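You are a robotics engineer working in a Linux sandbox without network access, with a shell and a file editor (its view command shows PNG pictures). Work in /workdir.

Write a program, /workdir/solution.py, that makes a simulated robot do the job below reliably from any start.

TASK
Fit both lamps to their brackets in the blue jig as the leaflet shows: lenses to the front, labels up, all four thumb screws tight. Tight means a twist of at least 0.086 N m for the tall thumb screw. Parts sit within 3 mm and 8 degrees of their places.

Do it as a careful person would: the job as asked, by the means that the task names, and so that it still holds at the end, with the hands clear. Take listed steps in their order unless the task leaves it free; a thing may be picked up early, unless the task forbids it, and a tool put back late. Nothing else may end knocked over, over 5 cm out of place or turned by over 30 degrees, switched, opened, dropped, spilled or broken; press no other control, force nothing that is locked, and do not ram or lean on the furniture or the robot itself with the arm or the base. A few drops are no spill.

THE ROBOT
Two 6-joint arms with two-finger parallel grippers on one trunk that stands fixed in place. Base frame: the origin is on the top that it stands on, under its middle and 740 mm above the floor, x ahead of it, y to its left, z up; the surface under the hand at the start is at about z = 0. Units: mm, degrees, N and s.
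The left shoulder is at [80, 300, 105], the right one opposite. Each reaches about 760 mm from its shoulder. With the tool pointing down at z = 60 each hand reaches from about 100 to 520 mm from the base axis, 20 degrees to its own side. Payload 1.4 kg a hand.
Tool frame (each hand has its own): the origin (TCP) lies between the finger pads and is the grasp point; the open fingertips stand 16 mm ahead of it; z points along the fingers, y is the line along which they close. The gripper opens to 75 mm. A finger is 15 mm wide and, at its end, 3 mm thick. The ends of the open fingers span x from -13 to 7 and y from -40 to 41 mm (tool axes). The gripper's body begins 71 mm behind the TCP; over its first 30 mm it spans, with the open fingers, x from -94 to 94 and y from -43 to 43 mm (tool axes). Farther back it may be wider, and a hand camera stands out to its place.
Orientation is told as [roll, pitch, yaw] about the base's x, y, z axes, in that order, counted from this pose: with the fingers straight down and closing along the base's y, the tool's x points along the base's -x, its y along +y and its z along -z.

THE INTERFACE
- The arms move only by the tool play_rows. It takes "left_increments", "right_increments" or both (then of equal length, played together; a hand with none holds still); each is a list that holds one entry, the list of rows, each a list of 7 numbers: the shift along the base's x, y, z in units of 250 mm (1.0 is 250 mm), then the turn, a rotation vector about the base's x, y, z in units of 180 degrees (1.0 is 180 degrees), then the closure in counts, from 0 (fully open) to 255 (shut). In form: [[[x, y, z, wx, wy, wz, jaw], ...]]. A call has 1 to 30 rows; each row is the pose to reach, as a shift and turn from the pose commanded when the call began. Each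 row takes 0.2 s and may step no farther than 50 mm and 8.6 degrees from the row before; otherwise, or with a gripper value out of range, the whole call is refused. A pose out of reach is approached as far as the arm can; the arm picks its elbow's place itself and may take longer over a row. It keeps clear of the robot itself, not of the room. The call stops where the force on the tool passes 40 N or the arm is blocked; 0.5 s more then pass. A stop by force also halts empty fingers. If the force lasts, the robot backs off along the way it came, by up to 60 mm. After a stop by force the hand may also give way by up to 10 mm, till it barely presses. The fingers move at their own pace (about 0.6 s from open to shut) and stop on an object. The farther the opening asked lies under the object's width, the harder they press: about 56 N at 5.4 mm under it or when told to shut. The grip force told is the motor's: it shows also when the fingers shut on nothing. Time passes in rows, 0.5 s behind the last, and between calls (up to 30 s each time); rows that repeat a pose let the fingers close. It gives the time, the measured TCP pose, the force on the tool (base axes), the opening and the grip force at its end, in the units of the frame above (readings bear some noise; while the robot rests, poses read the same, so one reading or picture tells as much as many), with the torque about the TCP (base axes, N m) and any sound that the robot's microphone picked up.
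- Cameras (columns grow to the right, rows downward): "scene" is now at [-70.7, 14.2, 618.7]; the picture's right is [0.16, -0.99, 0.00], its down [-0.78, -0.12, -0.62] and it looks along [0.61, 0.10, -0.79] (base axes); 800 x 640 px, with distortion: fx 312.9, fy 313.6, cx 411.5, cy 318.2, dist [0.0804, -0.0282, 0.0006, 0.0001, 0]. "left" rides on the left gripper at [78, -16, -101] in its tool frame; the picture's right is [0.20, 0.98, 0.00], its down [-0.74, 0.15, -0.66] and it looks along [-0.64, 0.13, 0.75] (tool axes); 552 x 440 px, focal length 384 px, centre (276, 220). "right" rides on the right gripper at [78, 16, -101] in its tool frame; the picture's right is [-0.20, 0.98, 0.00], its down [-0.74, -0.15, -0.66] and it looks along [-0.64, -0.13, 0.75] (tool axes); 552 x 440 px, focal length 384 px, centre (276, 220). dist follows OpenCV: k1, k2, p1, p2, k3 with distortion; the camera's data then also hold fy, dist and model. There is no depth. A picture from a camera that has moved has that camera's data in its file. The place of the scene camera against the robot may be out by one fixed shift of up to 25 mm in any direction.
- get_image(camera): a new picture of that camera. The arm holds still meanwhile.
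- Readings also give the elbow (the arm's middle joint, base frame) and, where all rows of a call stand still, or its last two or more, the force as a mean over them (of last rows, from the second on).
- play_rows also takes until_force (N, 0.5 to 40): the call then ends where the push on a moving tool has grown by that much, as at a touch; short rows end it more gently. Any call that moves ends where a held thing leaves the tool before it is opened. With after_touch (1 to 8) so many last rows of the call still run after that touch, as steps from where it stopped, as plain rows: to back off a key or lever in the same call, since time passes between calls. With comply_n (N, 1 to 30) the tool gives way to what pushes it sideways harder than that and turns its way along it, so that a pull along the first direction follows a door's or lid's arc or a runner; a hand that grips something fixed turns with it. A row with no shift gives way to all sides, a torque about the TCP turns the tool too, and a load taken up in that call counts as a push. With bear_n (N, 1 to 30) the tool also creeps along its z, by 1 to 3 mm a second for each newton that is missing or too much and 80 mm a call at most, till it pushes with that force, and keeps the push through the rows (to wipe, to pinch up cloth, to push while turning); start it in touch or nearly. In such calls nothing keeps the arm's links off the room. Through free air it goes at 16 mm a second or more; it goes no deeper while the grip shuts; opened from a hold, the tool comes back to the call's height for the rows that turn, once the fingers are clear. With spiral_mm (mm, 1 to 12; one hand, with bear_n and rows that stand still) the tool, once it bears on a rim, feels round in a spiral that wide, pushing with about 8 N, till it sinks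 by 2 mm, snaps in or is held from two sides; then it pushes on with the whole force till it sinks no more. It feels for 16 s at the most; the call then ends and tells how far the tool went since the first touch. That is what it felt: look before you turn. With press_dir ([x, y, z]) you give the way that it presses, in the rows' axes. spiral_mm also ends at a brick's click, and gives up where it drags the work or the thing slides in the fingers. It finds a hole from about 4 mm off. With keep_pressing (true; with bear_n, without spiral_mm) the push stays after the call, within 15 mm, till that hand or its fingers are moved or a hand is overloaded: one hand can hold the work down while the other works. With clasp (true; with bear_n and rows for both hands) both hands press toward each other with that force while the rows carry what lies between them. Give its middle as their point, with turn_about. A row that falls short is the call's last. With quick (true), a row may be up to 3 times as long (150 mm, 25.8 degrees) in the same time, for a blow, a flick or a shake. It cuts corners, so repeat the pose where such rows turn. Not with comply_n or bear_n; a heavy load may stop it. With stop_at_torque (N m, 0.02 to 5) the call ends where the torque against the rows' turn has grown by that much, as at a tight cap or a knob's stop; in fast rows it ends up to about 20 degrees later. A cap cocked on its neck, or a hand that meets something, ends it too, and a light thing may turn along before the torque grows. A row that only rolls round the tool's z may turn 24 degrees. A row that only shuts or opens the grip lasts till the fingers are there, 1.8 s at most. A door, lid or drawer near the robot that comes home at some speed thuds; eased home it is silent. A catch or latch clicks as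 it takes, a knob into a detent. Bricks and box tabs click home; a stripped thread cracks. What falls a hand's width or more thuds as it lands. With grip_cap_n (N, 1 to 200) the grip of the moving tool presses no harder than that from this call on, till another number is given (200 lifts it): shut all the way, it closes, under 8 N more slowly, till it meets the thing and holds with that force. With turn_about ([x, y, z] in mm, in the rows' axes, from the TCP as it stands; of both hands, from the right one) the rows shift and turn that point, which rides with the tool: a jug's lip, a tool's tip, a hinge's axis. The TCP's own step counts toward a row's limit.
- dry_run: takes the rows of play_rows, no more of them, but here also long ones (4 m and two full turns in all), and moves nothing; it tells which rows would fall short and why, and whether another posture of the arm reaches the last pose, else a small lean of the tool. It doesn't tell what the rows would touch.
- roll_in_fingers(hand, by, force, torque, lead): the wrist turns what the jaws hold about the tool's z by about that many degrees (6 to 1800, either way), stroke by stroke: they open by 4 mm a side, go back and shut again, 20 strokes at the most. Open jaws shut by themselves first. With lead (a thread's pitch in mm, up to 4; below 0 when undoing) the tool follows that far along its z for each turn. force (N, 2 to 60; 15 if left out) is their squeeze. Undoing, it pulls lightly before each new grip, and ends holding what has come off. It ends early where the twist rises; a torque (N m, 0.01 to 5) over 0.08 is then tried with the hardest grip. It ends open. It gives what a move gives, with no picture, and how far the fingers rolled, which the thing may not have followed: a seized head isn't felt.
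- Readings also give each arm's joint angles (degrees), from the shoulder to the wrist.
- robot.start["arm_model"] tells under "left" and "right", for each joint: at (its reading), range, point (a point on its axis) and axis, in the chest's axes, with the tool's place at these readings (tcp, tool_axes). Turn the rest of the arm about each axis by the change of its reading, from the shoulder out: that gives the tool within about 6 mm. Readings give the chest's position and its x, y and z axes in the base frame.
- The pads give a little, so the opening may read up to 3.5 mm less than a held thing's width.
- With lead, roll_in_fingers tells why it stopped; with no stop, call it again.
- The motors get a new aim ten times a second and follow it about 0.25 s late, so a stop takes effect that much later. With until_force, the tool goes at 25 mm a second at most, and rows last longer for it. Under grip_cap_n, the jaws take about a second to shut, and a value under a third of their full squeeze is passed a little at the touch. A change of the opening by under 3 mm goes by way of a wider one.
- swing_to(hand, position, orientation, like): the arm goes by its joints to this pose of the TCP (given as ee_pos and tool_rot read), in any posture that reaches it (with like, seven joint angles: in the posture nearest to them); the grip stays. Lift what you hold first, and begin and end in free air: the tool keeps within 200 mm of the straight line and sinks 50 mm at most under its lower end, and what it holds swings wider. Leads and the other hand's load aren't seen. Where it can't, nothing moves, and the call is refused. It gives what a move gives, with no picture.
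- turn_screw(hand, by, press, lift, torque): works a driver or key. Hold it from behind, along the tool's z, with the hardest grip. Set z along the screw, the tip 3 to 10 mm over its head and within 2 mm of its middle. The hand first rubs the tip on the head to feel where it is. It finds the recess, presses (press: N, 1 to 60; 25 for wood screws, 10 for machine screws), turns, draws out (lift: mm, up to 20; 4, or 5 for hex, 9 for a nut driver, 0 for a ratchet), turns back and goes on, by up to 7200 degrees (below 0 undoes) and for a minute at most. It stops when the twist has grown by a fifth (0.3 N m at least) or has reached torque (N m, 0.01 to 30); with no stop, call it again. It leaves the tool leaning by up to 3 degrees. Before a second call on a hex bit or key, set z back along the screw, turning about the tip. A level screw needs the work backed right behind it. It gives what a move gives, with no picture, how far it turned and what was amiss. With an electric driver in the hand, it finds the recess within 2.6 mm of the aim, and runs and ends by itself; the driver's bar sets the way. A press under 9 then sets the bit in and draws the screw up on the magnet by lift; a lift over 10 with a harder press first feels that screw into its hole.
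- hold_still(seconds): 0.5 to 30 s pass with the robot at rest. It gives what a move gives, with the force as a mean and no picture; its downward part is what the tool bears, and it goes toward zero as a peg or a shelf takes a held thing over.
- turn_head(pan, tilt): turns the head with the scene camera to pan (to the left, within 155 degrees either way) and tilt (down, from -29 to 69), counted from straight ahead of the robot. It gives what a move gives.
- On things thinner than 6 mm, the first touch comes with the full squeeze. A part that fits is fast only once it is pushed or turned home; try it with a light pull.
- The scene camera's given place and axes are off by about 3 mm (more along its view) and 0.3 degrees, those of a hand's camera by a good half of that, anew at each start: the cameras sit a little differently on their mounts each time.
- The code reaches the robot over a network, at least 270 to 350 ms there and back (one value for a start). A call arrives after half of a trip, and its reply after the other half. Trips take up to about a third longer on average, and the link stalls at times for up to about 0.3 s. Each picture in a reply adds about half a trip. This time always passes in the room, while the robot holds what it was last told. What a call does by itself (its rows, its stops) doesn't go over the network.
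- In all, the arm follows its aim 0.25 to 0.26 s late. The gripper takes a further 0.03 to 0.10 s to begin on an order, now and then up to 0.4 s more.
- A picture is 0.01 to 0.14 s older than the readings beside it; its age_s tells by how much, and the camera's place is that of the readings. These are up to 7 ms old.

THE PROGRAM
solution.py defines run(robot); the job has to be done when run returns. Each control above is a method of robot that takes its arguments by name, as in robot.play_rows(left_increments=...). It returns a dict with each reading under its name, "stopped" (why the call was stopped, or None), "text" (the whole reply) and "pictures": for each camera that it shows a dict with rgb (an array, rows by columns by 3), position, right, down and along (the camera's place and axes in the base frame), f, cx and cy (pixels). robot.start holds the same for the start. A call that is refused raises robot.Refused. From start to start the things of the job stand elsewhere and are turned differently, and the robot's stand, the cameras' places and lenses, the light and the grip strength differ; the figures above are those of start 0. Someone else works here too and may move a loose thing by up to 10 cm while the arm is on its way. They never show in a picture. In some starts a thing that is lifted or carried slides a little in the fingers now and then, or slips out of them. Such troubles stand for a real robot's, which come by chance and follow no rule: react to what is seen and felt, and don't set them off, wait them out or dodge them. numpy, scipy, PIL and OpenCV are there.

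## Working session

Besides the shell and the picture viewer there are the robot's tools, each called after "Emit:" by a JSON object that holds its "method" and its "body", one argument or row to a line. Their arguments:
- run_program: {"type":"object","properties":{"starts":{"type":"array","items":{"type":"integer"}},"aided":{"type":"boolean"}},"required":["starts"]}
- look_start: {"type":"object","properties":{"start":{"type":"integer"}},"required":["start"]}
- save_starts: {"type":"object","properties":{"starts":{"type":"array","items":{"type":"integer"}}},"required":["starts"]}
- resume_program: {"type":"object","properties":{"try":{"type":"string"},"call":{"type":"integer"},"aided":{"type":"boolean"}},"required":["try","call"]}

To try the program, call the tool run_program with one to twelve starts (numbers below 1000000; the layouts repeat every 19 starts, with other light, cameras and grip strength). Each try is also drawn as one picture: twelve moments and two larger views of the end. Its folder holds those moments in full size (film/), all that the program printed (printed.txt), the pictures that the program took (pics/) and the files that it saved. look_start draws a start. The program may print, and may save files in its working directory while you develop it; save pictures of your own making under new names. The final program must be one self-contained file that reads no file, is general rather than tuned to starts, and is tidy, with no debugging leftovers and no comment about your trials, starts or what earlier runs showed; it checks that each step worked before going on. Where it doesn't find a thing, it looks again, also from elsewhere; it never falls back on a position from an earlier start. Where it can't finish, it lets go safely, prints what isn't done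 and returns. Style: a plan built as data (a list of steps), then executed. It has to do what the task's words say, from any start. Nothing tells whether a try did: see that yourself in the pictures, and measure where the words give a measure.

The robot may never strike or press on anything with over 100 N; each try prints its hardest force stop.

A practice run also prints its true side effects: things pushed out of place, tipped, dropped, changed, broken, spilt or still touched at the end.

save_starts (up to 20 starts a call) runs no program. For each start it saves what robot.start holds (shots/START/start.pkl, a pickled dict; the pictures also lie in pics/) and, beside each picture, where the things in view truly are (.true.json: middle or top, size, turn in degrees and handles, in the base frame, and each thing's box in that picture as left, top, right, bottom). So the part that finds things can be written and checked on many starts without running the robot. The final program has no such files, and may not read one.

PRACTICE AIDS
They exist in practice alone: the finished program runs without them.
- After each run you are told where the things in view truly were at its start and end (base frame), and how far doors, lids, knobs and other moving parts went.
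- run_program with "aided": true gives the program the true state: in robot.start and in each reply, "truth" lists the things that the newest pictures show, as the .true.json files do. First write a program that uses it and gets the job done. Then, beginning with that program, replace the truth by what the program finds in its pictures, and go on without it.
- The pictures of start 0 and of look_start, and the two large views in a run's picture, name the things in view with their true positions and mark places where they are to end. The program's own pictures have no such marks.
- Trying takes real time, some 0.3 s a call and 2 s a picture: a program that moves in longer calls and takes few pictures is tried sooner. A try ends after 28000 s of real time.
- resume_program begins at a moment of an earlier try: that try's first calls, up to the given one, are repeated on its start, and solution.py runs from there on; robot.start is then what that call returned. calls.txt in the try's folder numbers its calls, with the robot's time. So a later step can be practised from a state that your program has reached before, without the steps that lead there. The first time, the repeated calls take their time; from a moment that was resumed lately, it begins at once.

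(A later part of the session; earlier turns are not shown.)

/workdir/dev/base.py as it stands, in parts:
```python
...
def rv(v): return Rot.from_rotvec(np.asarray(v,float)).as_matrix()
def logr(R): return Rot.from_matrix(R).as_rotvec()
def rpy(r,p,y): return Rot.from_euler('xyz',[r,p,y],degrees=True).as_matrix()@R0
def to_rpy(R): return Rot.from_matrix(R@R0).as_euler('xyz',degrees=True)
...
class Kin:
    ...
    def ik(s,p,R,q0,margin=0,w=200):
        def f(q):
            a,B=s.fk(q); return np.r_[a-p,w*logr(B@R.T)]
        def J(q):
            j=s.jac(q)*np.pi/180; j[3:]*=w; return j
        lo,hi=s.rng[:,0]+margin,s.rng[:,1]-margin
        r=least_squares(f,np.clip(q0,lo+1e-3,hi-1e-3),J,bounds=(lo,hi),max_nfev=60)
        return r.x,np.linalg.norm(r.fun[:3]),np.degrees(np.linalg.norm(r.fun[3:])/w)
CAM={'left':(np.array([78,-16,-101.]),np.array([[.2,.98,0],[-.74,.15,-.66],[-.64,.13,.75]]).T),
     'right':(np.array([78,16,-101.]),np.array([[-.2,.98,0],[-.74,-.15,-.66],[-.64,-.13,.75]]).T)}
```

```bash
cd /workdir/dev; cat > mot.py <<'E'
LOG=[]
class Bot:
    def __init__(s,robot):
        s.r=robot; s.last=robot.start; s.jaw={'left':0,'right':0}
        s.kin={h:Kin(robot.start,h) for h in s.jaw} if 'arm_model' in robot.start else None
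        s.n=0
    def call(s,name,**kw):
        out=getattr(s.r,name)(**kw)
        if 'left_ee_pos' in out: s.last=out
        LOG.append((name,kw,{k:v for k,v in out.items() if k!='pictures'}))
        return out
    def pose(s,h): return np.array(s.last[h+'_ee_pos']), rpy(*s.last[h+'_tool_rot'])
    def q(s,h): return np.array(s.last[h+'_joint angles'])[Kin.IDX]
    def rows(s,h,rows,**kw):
        return s.call('play_rows',**{h+'_increments':[[list(map(float,r)) for r in rows]]},**kw)
    def by(s,h,d,w=(0,0,0),step=35,astep=7,hold=0,**kw):
        d=np.array(d,float); w=np.array(w,float)
        n=max(1,int(np.ceil(max(np.linalg.norm(d)/step,np.degrees(np.linalg.norm(w))/astep))))
        k=int(np.ceil(n/(30-hold))); n=int(np.ceil(n/k))
        for _ in range(k):
            rows=[np.r_[d/k*(i+1)/n/250,w/k*(i+1)/n/np.pi,s.jaw[h]] for i in range(n)]
            o=s.rows(h,rows+[rows[-1]]*hold,**kw)
            if o['stopped']: print('  stopped:',o['stopped']); break
        return o
    def to(s,h,p,R=None,fix=1,**kw):
        for i in range(1+fix):
            a,B=s.pose(h)
            if R is None: R=B
            o=s.by(h,np.array(p)-a,logr(R@B.T),**kw)
            if o['stopped']: break
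        return o
    def swing(s,h,p,R,like=None):
        kw={} if like is None else {'like':[float(v) for v in np.insert(like,2,0)]}
        return s.call('swing_to',hand=h,position=[float(v) for v in p],orientation=[float(v) for v in to_rpy(R)],**kw)
    def grip(s,h,jaw,**kw):
        s.jaw[h]=jaw; return s.rows(h,[[0]*6+[jaw]],**kw)
    def pic(s,cam,tag=''):
        o=s.call('get_image',camera=cam); c=o['pictures'][cam]
        LOG[-1][2]['pic']=c; LOG[-1][2]['tag']=tag; LOG[-1][2]['state']={k:v for k,v in s.last.items() if k!='pictures'}
        return c
    def show(s,h,tag=''):
        l=s.last; print(tag,'t',l['t'],l[h+'_ee_pos'],l[h+'_tool_rot'],'F',l[h+'_wrist_force'],'T',l[h+'_ft_torque'],'open',l[h+'_opening'],l[h+'_gripper_force'],'q',s.q(h),l['stopped'])
def dump():
    pickle.dump(LOG,open('log.pkl','wb'))
E
cat > e1.py <<'E'
def view(b,h,target,R,dist,tag,up=14):
    cp,cR=CAM[h]
    d=R@cR@np.array([0,-np.sin(np.radians(up)),np.cos(np.radians(up))])
    p=np.array(target)-d*dist-R@cp
    q,e,a=b.kin[h].ik(p,R,b.q(h))
    print(tag,'ik',p,q,e,a)
    if e>3: return
    a,B=b.pose(h)
    zt=max(a[2],p[2],170)
    b.to(h,[a[0],a[1],zt],B,fix=0)
    b.to(h,[p[0],p[1],zt],R,fix=0)
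    b.to(h,p,R)
    b.show(h,tag); b.pic(h,tag)
def run(robot):
    b=Bot(robot)
    try:
        L,Rr='left','right'
        view(b,Rr,[380,-156,9],rpy(0,0,0),170,'screw')
        view(b,Rr,[380,-156,9],rpy(0,-35,30),165,'screw2')
        view(b,Rr,[183,-178,16],rpy(0,0,30),190,'holder')
        view(b,Rr,[302,20,60],rpy(0,0,70),190,'nestR')
        view(b,Rr,[302,20,60],rpy(0,-30,90),180,'nestR2')
        view(b,Rr,[442,20,60],rpy(0,-20,50),190,'nestR3')
        view(b,Rr,[610,60,140],rpy(0,-45,10),260,'leaf')
        view(b,Rr,[610,180,140],rpy(0,-45,20),280,'leaf2')
        b.to(Rr,[350,-300,220],rpy(0,0,0))
        view(b,L,[433,304,40],rpy(0,0,0),200,'lamp')
        view(b,L,[433,304,40],rpy(0,0,-80),200,'lampside')
        view(b,L,[398,157,40],rpy(0,-25,-50),200,'lampside2')
        view(b,L,[295,261,28],rpy(0,0,30),190,'br')
        view(b,L,[295,261,28],rpy(0,0,-60),190,'br2')
        view(b,L,[204,114,28],rpy(0,-25,-50),180,'br3')
        view(b,L,[302,20,60],rpy(0,0,0),190,'nestL')
        view(b,L,[302,20,60],rpy(0,-25,-20),180,'nestL2')
        view(b,L,[302,20,60],rpy(0,25,-20),200,'nestL3')
    finally:
        dump()
E
cat base.py mot.py e1.py > ../solution.py
```

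```text
(no output)
```

Emit:
{"method": "run_program", "body": {
  "starts": [6],
  "aided": true
}}

```text
start 6: the program ran to its end; ended at 101 s after 77 calls; force stops 0; side effects: none; picture: runs/002_start6/film.png
truly, at the start (base frame, mm): steel lamp bracket middle [204.0, 114.0, 28.0], turned -30.0 degrees; taped spot lamp middle [398.0, 157.0, 33.0], turned -49.0 degrees; steel lamp bracket middle [295.0, 261.0, 28.0], turned -60.0 degrees; taped spot lamp middle [433.0, 304.0, 33.0], turned -97.0 degrees; tall thumb screw middle [204.0, -250.0, 17.0], turned -74.0 degrees; tall thumb screw middle [190.0, -202.0, 17.0], turned -74.0 degrees; tall thumb screw middle [177.0, -154.0, 17.0], turned -74.0 degrees; tall thumb screw middle [380.0, -156.0, 9.0], turned -161.0 degrees; leaflet middle [616.0, 135.0, 133.0], turned -92.0 degrees; screw holder middle [183.0, -178.0, 8.0], turned -74.0 degrees
truly, at the end (base frame, mm): steel lamp bracket middle [204.0, 114.0, 28.0], turned -30.0 degrees; taped spot lamp middle [398.0, 157.0, 33.0], turned -49.0 degrees; steel lamp bracket middle [295.0, 261.0, 28.0], turned -60.0 degrees; taped spot lamp middle [433.0, 304.0, 33.0], turned -97.0 degrees; tall thumb screw middle [204.0, -250.0, 17.0], turned -74.0 degrees; tall thumb screw middle [190.0, -202.0, 17.0], turned -74.0 degrees; tall thumb screw middle [177.0, -154.0, 17.0], turned -74.0 degrees; tall thumb screw middle [380.0, -156.0, 9.0], turned -161.0 degrees; screw holder middle [183.0, -178.0, 8.0], turned -74.0 degrees; leaflet middle [616.0, 135.0, 133.0], turned -92.0 degrees
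7, 10.1] F [4.8, 3.5, 0.1] T [-0.01, 0.01, 0.06] open 75.1 0.1 q [ 43.6  50.8  23.7  68.9 113.8  26.3] None
leaf2 ik [478.48 141.88 211.93] [ 50.7   56.16  13.75  62.97 110.86  20.95] 16.941208496953752 6.026708707687767
lamp ik [422.61 302.03 116.48] [-0.28 30.9  67.09 82.01 90.   -0.28] 9.845568954283847e-14 1.4953122428437942e-14
lamp t 52.5 [422.3, 301.4, 116.6] [-0.3, 0.2, -0.1] F [-4.0, -0.6, -0.2] T [-0.08, 0.04, 0.04] open 75.1 0.1 q [-0.3 31.  67.  82.2 89.7 -0.4] None
lampside ik [429.26 313.89 116.48] [  4.46  23.67  77.81  78.53  90.   -75.54] 2.604892696897332e-13 1.1000258503108605e-14
lampside t 59.5 [429.9, 315.9, 114.3] [-0.2, 0.2, -81.3] F [4.0, 0.3, -0.3] T [0.01, 0.04, 0.05] open 75.1 0.1 q [  4.3  23.8  78.1  78.3  90.1 -77. ] None
lampside2 ik [369.66 187.71 104.92] [ 17.05   1.21 108.41  49.01  76.71 -30.42] 1.530555893832145e-13 1.665880572597983e-14
lampside2 t 65.9 [371.6, 184.1, 105.2] [-0.4, -26.1, -48.4] F [4.5, -1.9, 1.3] T [0.01, 0.04, 0.09] open 75.1 0.1 q [ 17.3   1.  108.8  47.6  76.5 -28.5] None
br ik [290.36 257.09  95.6 ] [  4.47  -0.17 111.46  68.72  90.    34.48] 8.526512829121202e-14 5.81999731978351e-15
br t 73.4 [295.5, 256.8, 97.0] [-0.6, -1.1, 30.8] F [0.0, 1.7, 1.9] T [-0.02, 0.03, -0.08] open 75.1 0.1 q [  4.4  -0.3 111.2  67.9  90.1  35.2] None
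br2 ik [291.09 265.64  95.6 ] [ 15.98  -1.49 112.75  68.74  90.   -44.02] 1.349357884290523e-11 4.172610453049032e-12
br2 t 81.1 [296.0, 265.7, 98.2] [1.6, -0.8, -61.4] F [0.1, -1.2, 1.1] T [0.04, 0.06, -0.02] open 75.1 0.2 q [ 16.2  -2.3 112.9  67.7  90.5 -45.3] None
br3 ik [187.01 133.98  80.57] [ 53.04 -28.   136.55  46.48  91.28   2.76] 1.083758204739389e-12 2.61675772822862e-13
br3 t 87.5 [192.4, 128.9, 81.3] [-0.2, -26.7, -48.4] F [1.3, -1.9, 1.9] T [0.05, 0.02, 0.06] open 75.1 0.1 q [ 52.9 -27.9 136.8  44.4  91.8   4. ] None
nestL ik [296.03  18.93 127.6 ] [45.12 28.61 68.04 83.35 90.   45.12] 2.2881241346943593e-13 2.4451231381653555e-14
nestL t 94.2 [294.6, 17.9, 127.8] [-0.1, 0.6, 1.0] F [-2.9, 3.0, -2.5] T [0.05, -0.01, -0.04] open 75.1 0.0 q [45.1 28.9 67.8 83.7 89.5 46.1] None
nestL2 ik [277.29  28.81 112.57] [ 54.12   5.13 102.49  51.28 103.71  31.56] 2.0645515840225864e-13 9.227657964566975e-15
nestL2 t 100.2 [280.4, 25.0, 114.8] [-0.6, -26.6, -20.0] F [1.3, -2.5, -0.2] T [-0.03, 0.09, 0.05] open 75.1 0.1 q [ 54.3   4.7 103.   49.6 104.1  31.2] None
nestL3 ik [322.85  10.32 133.71] [41.35 38.44 61.24 88.   79.26 22.85] 39.4322483487262 15.694356060805726
```

```bash
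cd /workdir; ls runs/002_start6 runs/002_start6/pics; head -c 2500 runs/002_start6/printed.txt; head -5 runs/002_start6/calls.txt
cat > dev/mont.py <<'E'
import sys,pickle,numpy as np,cv2
def pics(run):
    L=pickle.load(open(f'/workdir/runs/{run}/log.pkl','rb'))
    return [o for n,k,o in L if 'pic' in o]
def mont(ims,path='/tmp/a.png',cols=3,gamma=0.6,labels=None,scale=1):
    out=[]
    for i,im in enumerate(ims):
        im=(255*(im/255.)**gamma).astype(np.uint8)
        if scale!=1: im=cv2.resize(im,None,fx=scale,fy=scale,interpolation=cv2.INTER_CUBIC if scale>1 else cv2.INTER_AREA)
        im=np.ascontiguousarray(im)
        if labels: cv2.putText(im,str(labels[i]),(4,16),0,0.55,(255,255,0),1)
        out.append(im)
    h=max(i.shape[0] for i in out); w=max(i.shape[1] for i in out)
    cols=min(cols,len(out)); W=np.zeros((h*((len(out)+cols-1)//cols),w*cols,3),np.uint8)
    for i,im in enumerate(out): W[i//cols*h:i//cols*h+im.shape[0],i%cols*w:i%cols*w+im.shape[1]]=im
    cv2.imwrite(path,W[...,::-1])
if __name__=='__main__':
    P=pics(sys.argv[1]); idx=eval(sys.argv[2]) if len(sys.argv)>2 else range(len(P))
    mont([P[i]['pic']['rgb'] for i in idx],labels=[f"{i} {P[i]['tag']}" for i in idx],cols=int(sys.argv[3]) if len(sys.argv)>3 else 3,scale=float(sys.argv[4]) if len(sys.argv)>4 else 1)
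E
python3 dev/mont.py 002_start6 "range(6)"
```

```text
runs/002_start6:
calls.txt
film
film.png
log.pkl
pics
printed.txt
solution.py

runs/002_start6/pics:
000_left.json
000_left.png
000_right.json
000_right.png
000_scene.json
000_scene.png
006_right.json
006_right.png
012_right.json
012_right.png
018_right.json
018_right.png
024_right.json
024_right.png
030_right.json
030_right.png
036_right.json
036_right.png
042_right.json
042_right.png
051_left.json
051_left.png
057_left.json
057_left.png
063_left.json
063_left.png
069_left.json
069_left.png
075_left.json
075_left.png
081_left.json
081_left.png
087_left.json
087_left.png
093_left.json
093_left.png
screw ik [ 382.87 -156.73   58.86] [21.34 28.17 84.39 67.44 90.   21.33] 3.126388037344441e-13 9.18000933020186e-15
screw t 5.2 [385.1, -156.3, 56.8] [0.0, -0.5, -0.5] F [0.8, 0.0, 1.0] T [-0.01, 0.1, 0.03] open 75.1 0.0 q [21.3 28.2 84.7 66.6 90.1 21.8] None
screw2 ik [ 361.63 -167.96   49.12] [ 22.26  -5.4  131.63  19.01  85.57  -6.36] 3.2100493280258087e-13 2.0174598651422298e-14
screw2 t 12.2 [367.6, -163.3, 53.6] [-0.5, -37.3, 31.7] F [-0.8, -0.7, 1.4] T [-0.05, 0.06, 0.04] open 75.1 0.0 q [ 22.4  -5.8 131.9  16.9  84.8  -7.4] None
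holder ik [ 177.29 -180.06   83.6 ] [ 42.42 -12.85 125.38  67.47  90.    12.42] 1.2339736114252225e-12 2.7855473194747377e-13
holder t 19.0 [178.6, -176.8, 83.8] [0.3, -1.3, 29.3] F [-1.0, 2.0, 2.1] T [-0.08, 0.04, 0.01] open 75.1 0.1 q [ 42.7 -13.4 125.6  66.5  90.   13.4] None
nestR ik [298.95  14.75 127.6 ] [ 54.53  38.81  52.16  88.    90.04 -15.51] 2.6030841049440823 1.037670375420704
nestR t 25.3 [284.5, -8.3, 138.0] [-0.1, -0.7, 65.5] F [-4.2, -6.3, -3.7] T [0.01, -0.04, -0.05] open 75.1 0.0 q [ 53.8  32.3  59.9  87.1  90.  -11.8] None
nestR2 ik [301.83 -10.71 110.08] [ 45.3    9.65  98.82  49.23  69.41 -40.6 ] 4.615619107018602e-12 1.6451278592212395e-12
nestR2 t 31.3 [304.9, -4.1, 112.5] [-1.3, -32.0, 92.0] F [2.4, 2.2, 1.1] T [-0.03, 0.05, -0.01] open 75.1 0.1 q [ 45.2   9.5  99.1  47.3  68.2 -41.7] None
nestR3 ik [422.71  -1.32 121.48] [ 39.12  37.95  54.54  67.84  86.3  -10.24] 4.9038980858479885e-12 1.0882280114698907e-12
nestR3 t 37.6 [425.9, -0.3, 124.4] [-0.2, -21.0, 48.7] F [5.7, 5.3, 2.4] T [0.0, 0.01, -0.02] open 75.1 0.1 q [39.  37.6 54.6 67.  86.7 -9.1] None
leaf ik [492.68  46.79 205.63] [ 43.68  48.59  23.73  67.92 113.08  25.22] 7.695213913008421e-13 1.6465892689463514e-13
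leaf t 43.8 [493.9, 45.5, 183.9] [-2.1, -42.7, 10.1] F [4.8, 3.5, 0.1] T [-0.01, 0.01, 0.06] open 75.1 0.1 q [ 43.6  50.8  23.7  68.9 113.8  26.3] None
leaf2 ik [478.48 141.88 211.93] [ 50.7   56.16  13.75  62.97 110.86  20.95] 16.941208496953752 6.026708707687767
lamp ik [422.61 302.03 116.48] [-0.28 30.9  67.09 82.01 90.   -0.28] 9.845568954283847e-14 1.4953122428437942e-14
lamp t 52.5 [422.3, 301.4, 116.6] [-0.3, 0.2, -0.1] F [-4.0, -0.6, -0.2] T [-0.08, 0.04, 0.04] open 75.1 0.1 q [-0.3 31.  67.  82.2 89.7 -0.4] None
lampside ik [429.26 313.89 116.48] [  4.46  23.67  77.81  78.53  90.   -75.54] 2.604892696897332e-13 1.1000258503108605e-14
lampside t 59.5 [429.9, 315.9, 114.3] [-0.2, 0.2, -81.3] F [4.0, 0.3, -0.3] T [0.01, 0.04,1 1.1 s play_rows
2 2.3 s play_rows
3 4.2 s play_rows
4 5.2 s play_rows
5 5.6 s get_image
```

View /tmp/a.png

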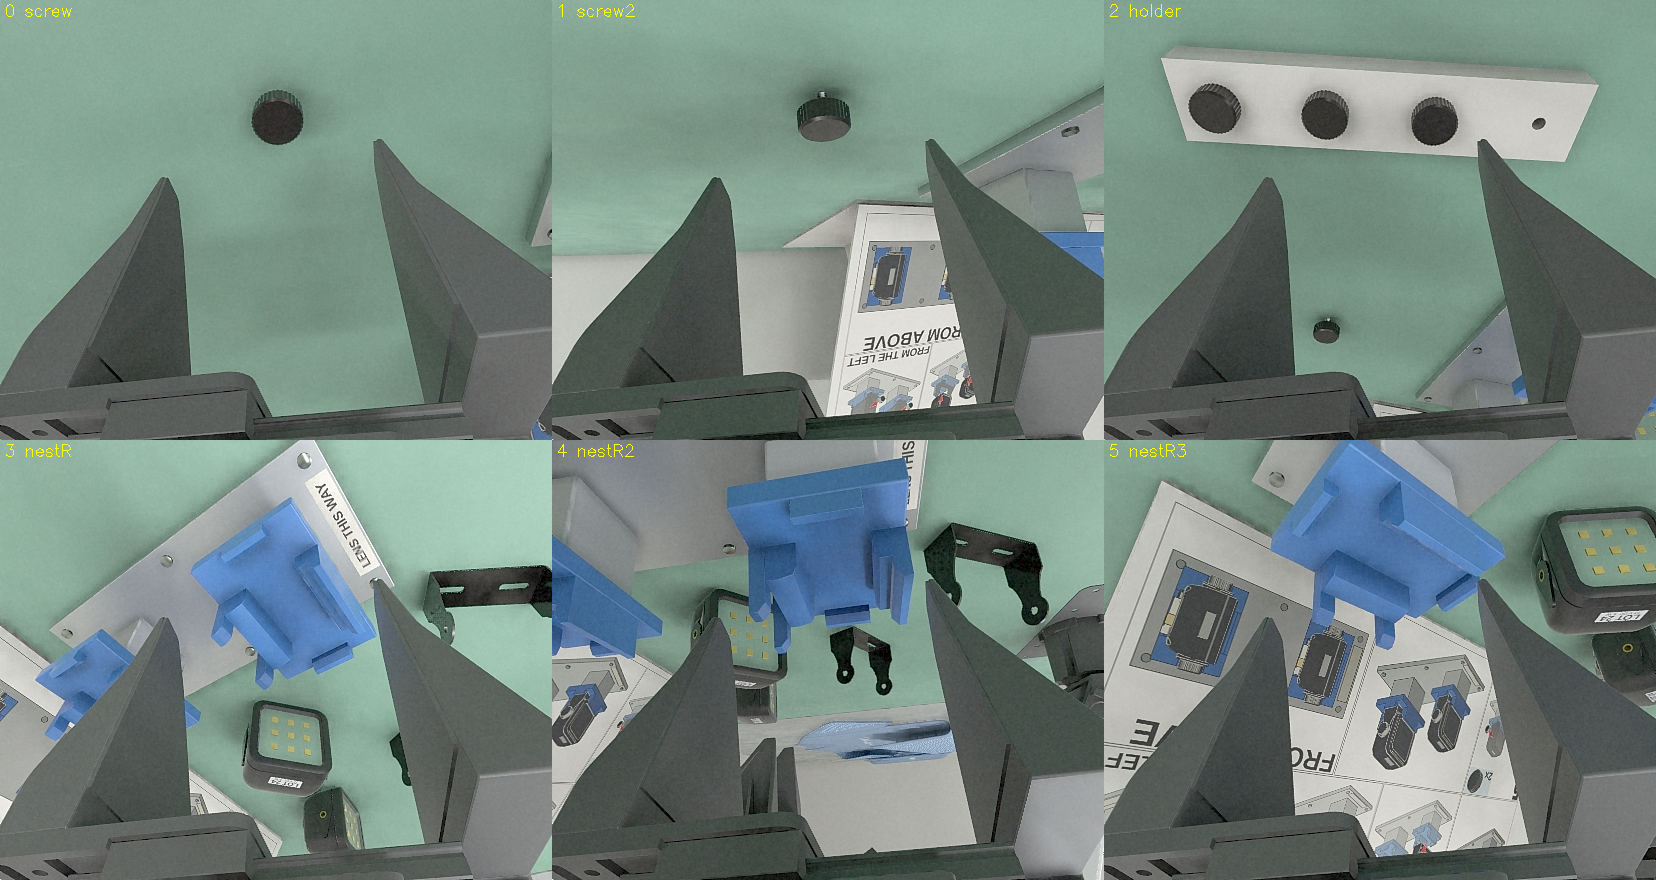

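```bash
cd /workdir; python3 dev/mont.py 002_start6 "range(6,15)"
```

```text
(no output)
```

View /tmp/a.png

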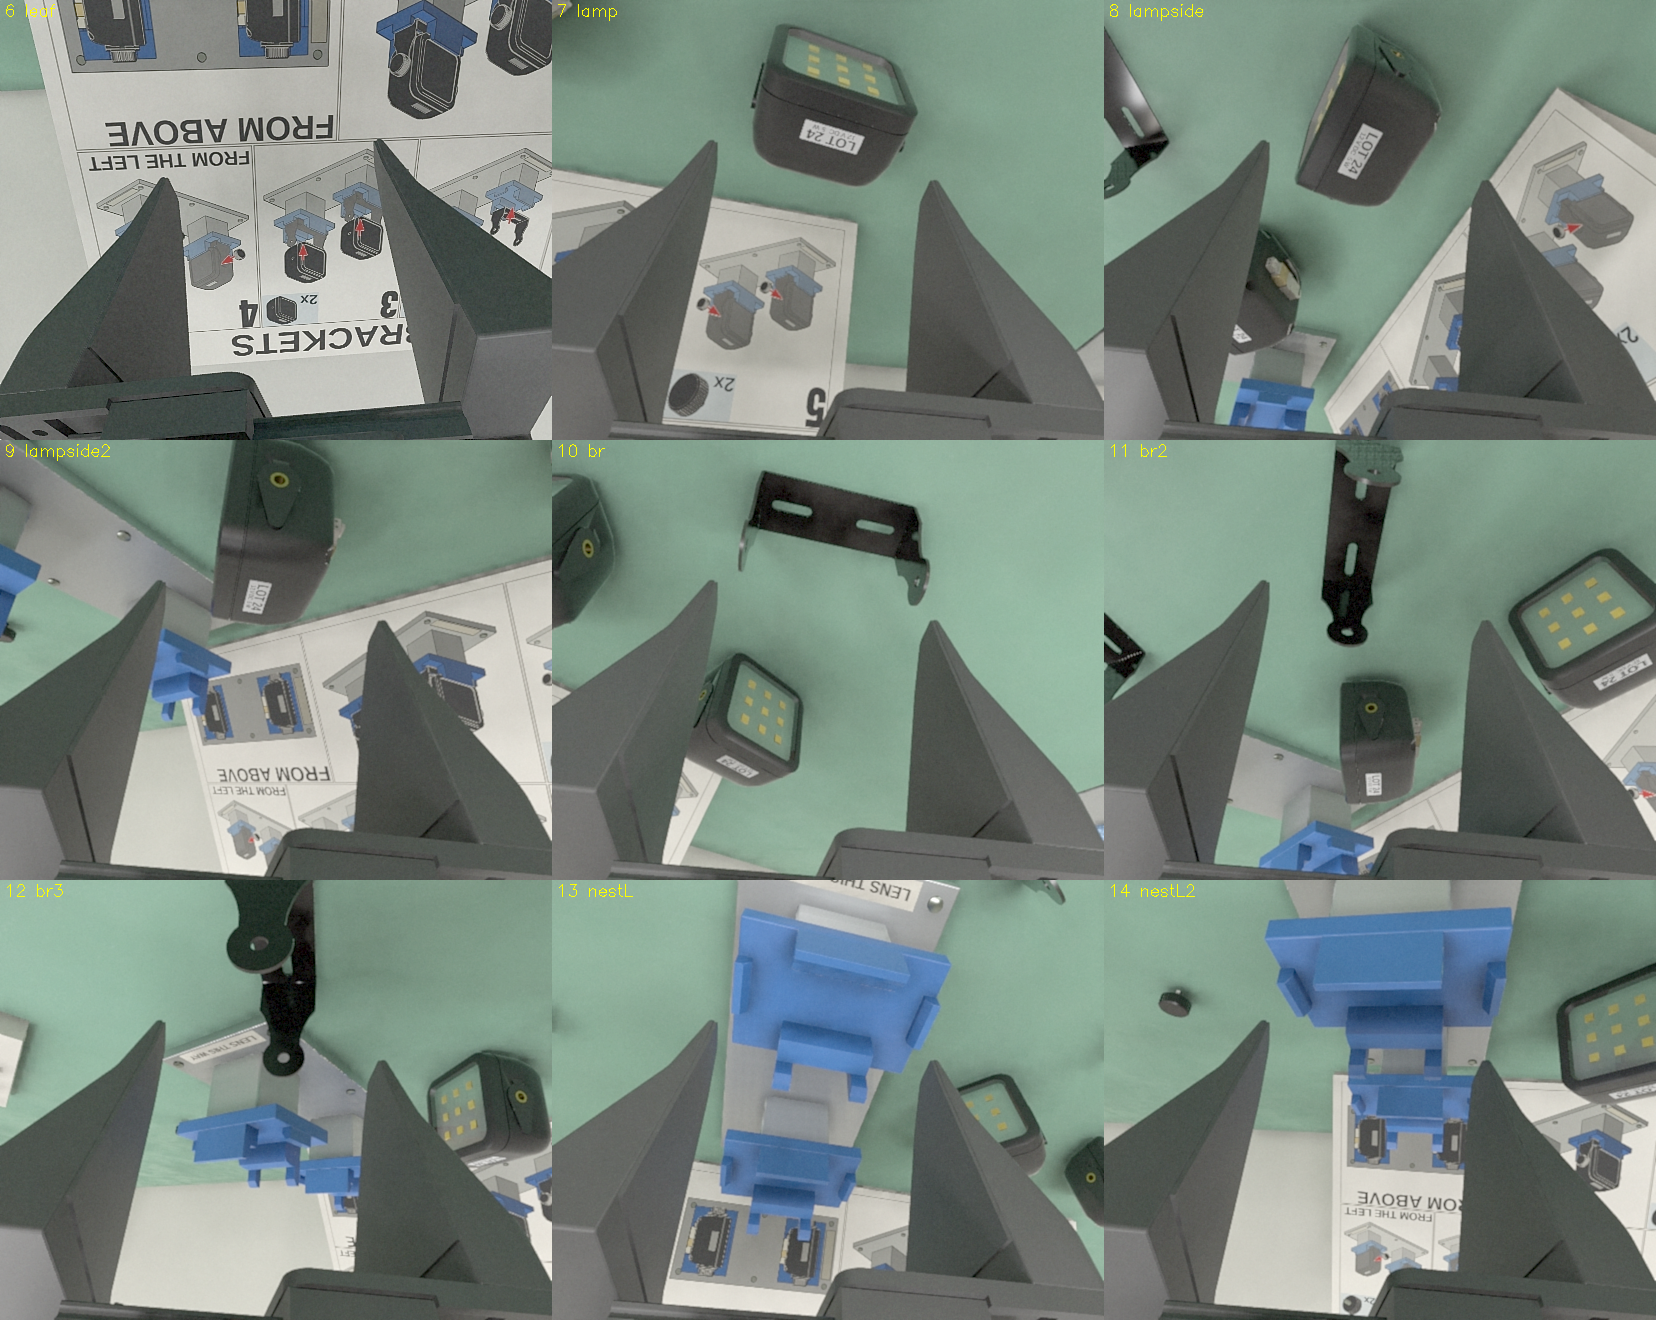

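```bash
cd /workdir; cat > dev/zoom.py <<'E'
import sys; sys.path.insert(0,'/workdir/dev')
from mont import *
def zoom(im,x0,y0,x1,y1,s=4,gamma=0.7,grid=20,stretch=False):
    c=im[y0:y1,x0:x1].astype(float)
    if stretch:
        c=cv2.GaussianBlur(c,(0,0),0.6); g=c.mean(2); lo,hi=np.percentile(g,[0.5,stretch]); c=np.clip((c-lo)/(hi-lo),0,1)*255
    c=(255*(c/255.)**gamma).astype(np.uint8)
    c=np.ascontiguousarray(cv2.resize(c,None,fx=s,fy=s,interpolation=cv2.INTER_CUBIC))
    for x in range((x0+grid-1)//grid*grid,x1,grid):
        X=int((x-x0+.5)*s); cv2.line(c,(X,0),(X,6),(255,255,0),1); cv2.putText(c,str(x),(X-12,18),0,.4,(255,255,0),1)
    for y in range((y0+grid-1)//grid*grid,y1,grid):
        Y=int((y-y0+.5)*s); cv2.line(c,(0,Y),(6,Y),(255,255,0),1); cv2.putText(c,str(y),(8,Y+4),0,.4,(255,255,0),1)
        for x in range((x0+grid-1)//grid*grid,x1,grid):
            cv2.circle(c,(int((x-x0+.5)*s),Y),1,(255,0,0),-1)
    return c
E
cat > /tmp/z.py <<'E'
import sys; sys.path.insert(0,'/workdir/dev')
from zoom import *
P=pics('002_start6')
def g(i):
    im=P[i]['pic']['rgb'].astype(float); b=cv2.GaussianBlur(im[...,2],(0,0),0.6); b=np.clip((b-90)/110,0,1)*255
    return np.dstack([b,b,b]).astype(np.uint8)
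mont([zoom(g(3),180,50,390,260,gamma=1),zoom(g(4),165,10,375,220,gamma=1),zoom(g(5),160,0,410,215,gamma=1),zoom(g(13),170,20,410,230,gamma=1)],cols=2,gamma=1)
E
python3 /tmp/z.py
```

```text
(no output)
```

View /tmp/a.png

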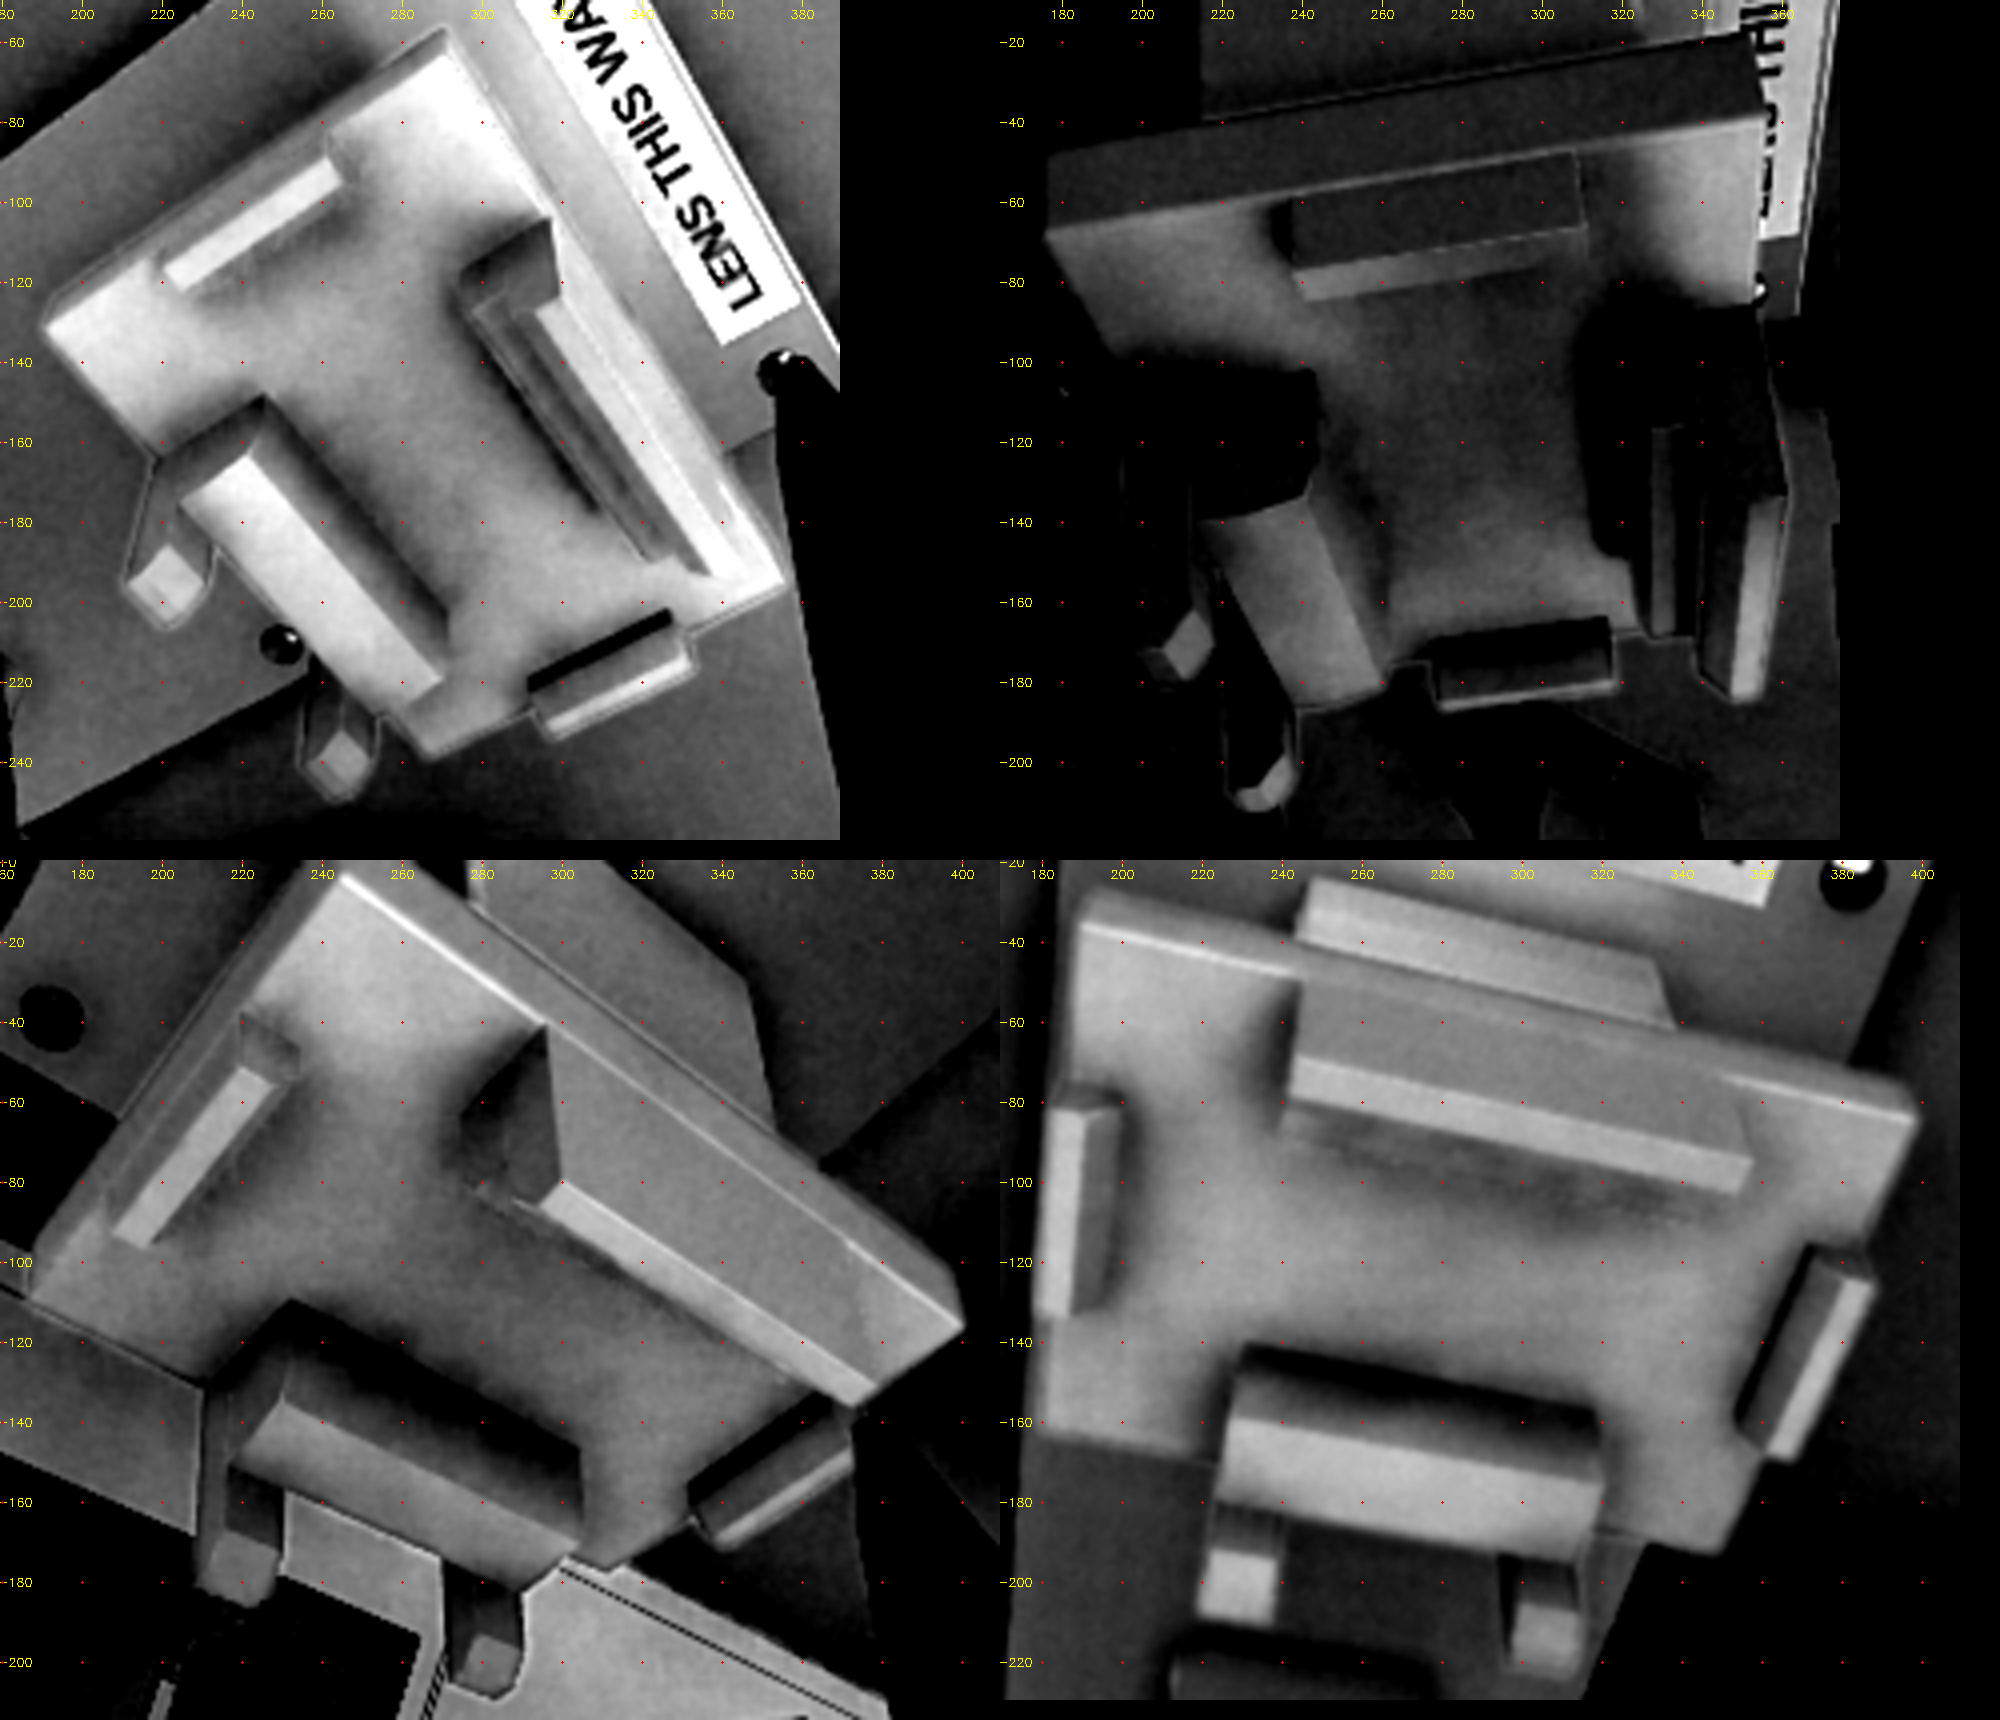

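```bash
cd /workdir/dev; cat > ba1.py <<'E'
from base import *
from mont import *
P=pics('002_start6')
par=dict(xf=-26,xb=36,w=46,t=8,sx=13,so=44,si=40,sh=8,fx0=-26,fx1=-22,fw=22,fh=20,bx0=15,bx1=27,bw=22,bh0=14,bh1=20,px0=27,px1=33,pi=14,ph0=36,ph1=42)
def pt(p,s): return np.array(eval(s,{},p),float)
obs={3:((180,50,0,0),0,{'xf,-w,0':(450,55),'xb,-w,0':(45,330),'xf,w,0':(785,585),'xb,w,0':(428,757),'xf,-w,-t':(443,30),
 'sx,-so,sh':(162,268),'-sx,-so,sh':(328,157),'-sx,-si,sh':(343,182),'sx,-si,sh':(178,293),'sx,si,sh':(545,722),'-sx,si,sh':(685,652),'-sx,so,sh':(692,668),'sx,so,sh':(552,738),
 'fx1,-fw,fh':(535,315),'fx0,-fw,fh':(560,298),'fx1,fw,fh':(712,575),'bx1,-bw,bh1':(182,500),'bx0,-bw,bh0':(250,455),'bx0,bw,bh0':(442,682),'bx0,-bw,0':(265,395),'fx0,-fw,0':(548,218),
 'px1,-bw,ph1':(130,580),'px0,-bw,ph0':(168,545),'px0,-pi,ph0':(203,583),'px1,-pi,ph1':(165,620)}),
4:((165,10,1000,0),0,{'xb,-w,0':(1045,237),'xf,-w,0':(1765,115),'xb,-w,-t':(1048,158),'xf,-w,-t':(1748,32),'sx,-so,0':(1290,197),'-sx,-so,0':(1577,150),'sx,-so,sh':(1293,272),'-sx,-so,sh':(1582,227),'sx,-si,sh':(1305,300),
 'sx,so,sh':(1440,712),'-sx,so,sh':(1613,690),'fx1,-fw,fh':(1752,505),'fx0,-fw,fh':(1785,497),'fx0,fw,fh':(1760,700),'fx1,fw,fh':(1733,700),'bx1,-bw,bh1':(1205,522),'bx0,-bw,bh0':(1308,497),'bx0,bw,bh0':(1385,688),'bx1,bw,bh1':(1297,712),
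 'px1,-bw,ph1':(1163,650),'px0,-bw,ph0':(1200,610),'px0,-pi,ph0':(1215,645),'px1,-pi,ph1':(1182,680)}),
5:((160,0,0,860),1,{'xf,-w,0':(342,875),'xf,w,0':(965,1325),'xb,-w,0':(30,1298),'xb,w,0':(608,1572),'xf,w,-t':(950,1268),'fx1,-fw,fh':(540,1205),'fx0,-fw,fh':(565,1180),'fx0,fw,fh':(877,1385),'fx1,fw,fh':(852,1407),'fx0,-fw,0':(545,1025),
 '-sx,-so,sh':(243,1065),'-sx,-si,sh':(275,1082),'sx,-si,sh':(145,1247),'sx,-so,sh':(113,1232),'bx0,-bw,bh0':(283,1400),'bx1,-bw,bh1':(228,1462),'bx0,bw,bh0':(578,1547),'bx1,bw,bh1':(527,1597),'bx0,-bw,0':(290,1298),'bx0,bw,0':(582,1447)}),
13:((170,20,1000,860),0,{'xf,-w,0':(1080,922),'xf,w,0':(1917,1120),'xb,-w,0':(1040,1437),'xb,w,0':(1718,1553),'xf,-w,-t':(1088,893),'xf,w,-t':(1905,1083),'fx0,-fw,fh':(1295,1053),'fx0,fw,fh':(1752,1158),'fx1,fw,fh':(1740,1195),'fx1,-fw,fh':(1290,1092),'fx0,-fw,0':(1300,978),
 '-sx,-so,sh':(1052,1108),'-sx,-si,sh':(1085,1108),'sx,-si,sh':(1068,1318),'sx,-so,sh':(1037,1316),'-sx,si,sh':(1845,1275),'-sx,so,sh':(1873,1290),'sx,so,sh':(1793,1462),'sx,si,sh':(1765,1455),
 'bx0,-bw,bh0':(1230,1413),'bx0,bw,bh0':(1603,1485),'bx1,bw,bh1':(1582,1562),'bx1,-bw,bh1':(1218,1500),'bx0,-bw,0':(1240,1343),'bx0,bw,0':(1598,1407),
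 'px0,-bw,ph0':(1210,1548),'px0,-pi,ph0':(1278,1558),'px1,-pi,ph1':(1273,1623),'px1,-bw,ph1':(1200,1610),'px0,pi,ph0':(1520,1602),'px0,bw,ph0':(1580,1612),'px1,bw,ph1':(1573,1670),'px1,pi,ph1':(1512,1660)})}
extra={13:{'xf+140,-w,0':(175,254),'xf+140,w,0':(308,272)},3:{'xb+140,-w,0':(36,240),'xf+140,-w,0':(106,192)}}
names=list(par)
def proj(c,x,X):
    R=np.c_[c['right'],c['down'],c['along']]; Y=(X-c['position']-x[:3])@rv(x[3:]/200)@R
    return Y[...,:2]/Y[...,2:]*c['f']+[c['cx'],c['cy']]
def res(v):
    p=dict(zip(names,v)); r=[]
    for j,(i,(z,n,o)) in enumerate(obs.items()):
        x=v[len(names)+6*j:][:6]; c=P[i]['pic']; O=np.array([298+140*n,20,50])
        for s,uv in o.items():
            r+=list(proj(c,x,pt(p,s)+O)-((np.array(uv)-z[2:])/4+z[:2]-.5))
        for s,uv in extra.get(i,{}).items(): r+=list(proj(c,x,pt(p,s)+O)-uv)
    return np.array(r)
r=least_squares(res,np.r_[list(par.values()),np.zeros(24)],loss='soft_l1')
print(dict(zip(names,r.x.round(1).tolist()))); print(r.x[len(names):].reshape(-1,6)); print(np.sqrt((r.fun**2).mean()), np.abs(r.fun).max())
E
python3 ba1.py
```

```text
{'xf': -29.9, 'xb': 36.1, 'w': 47.9, 't': 9.7, 'sx': 13.0, 'so': 48.1, 'si': 44.5, 'sh': 8.7, 'fx0': -30.0, 'fx1': -26.6, 'fw': 23.3, 'fh': 23.8, 'bx0': 17.1, 'bx1': 28.9, 'bw': 23.5, 'bh0': 16.0, 'bh1': 17.4, 'px0': 29.5, 'px1': 34.9, 'pi': 15.4, 'ph0': 26.8, 'ph1': 31.1}
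[[ -2.78  -5.89   3.71  -7.83   0.42   4.2 ]
 [ -0.98 -13.86  -2.51  -9.62   0.32   4.83]
 [ -4.76  -6.18  -0.7   -8.65   2.02   4.29]
 [ -9.45  -4.83  -7.3    3.77  -7.46   0.91]]
0.9075807017748716 3.9819016887403222
```

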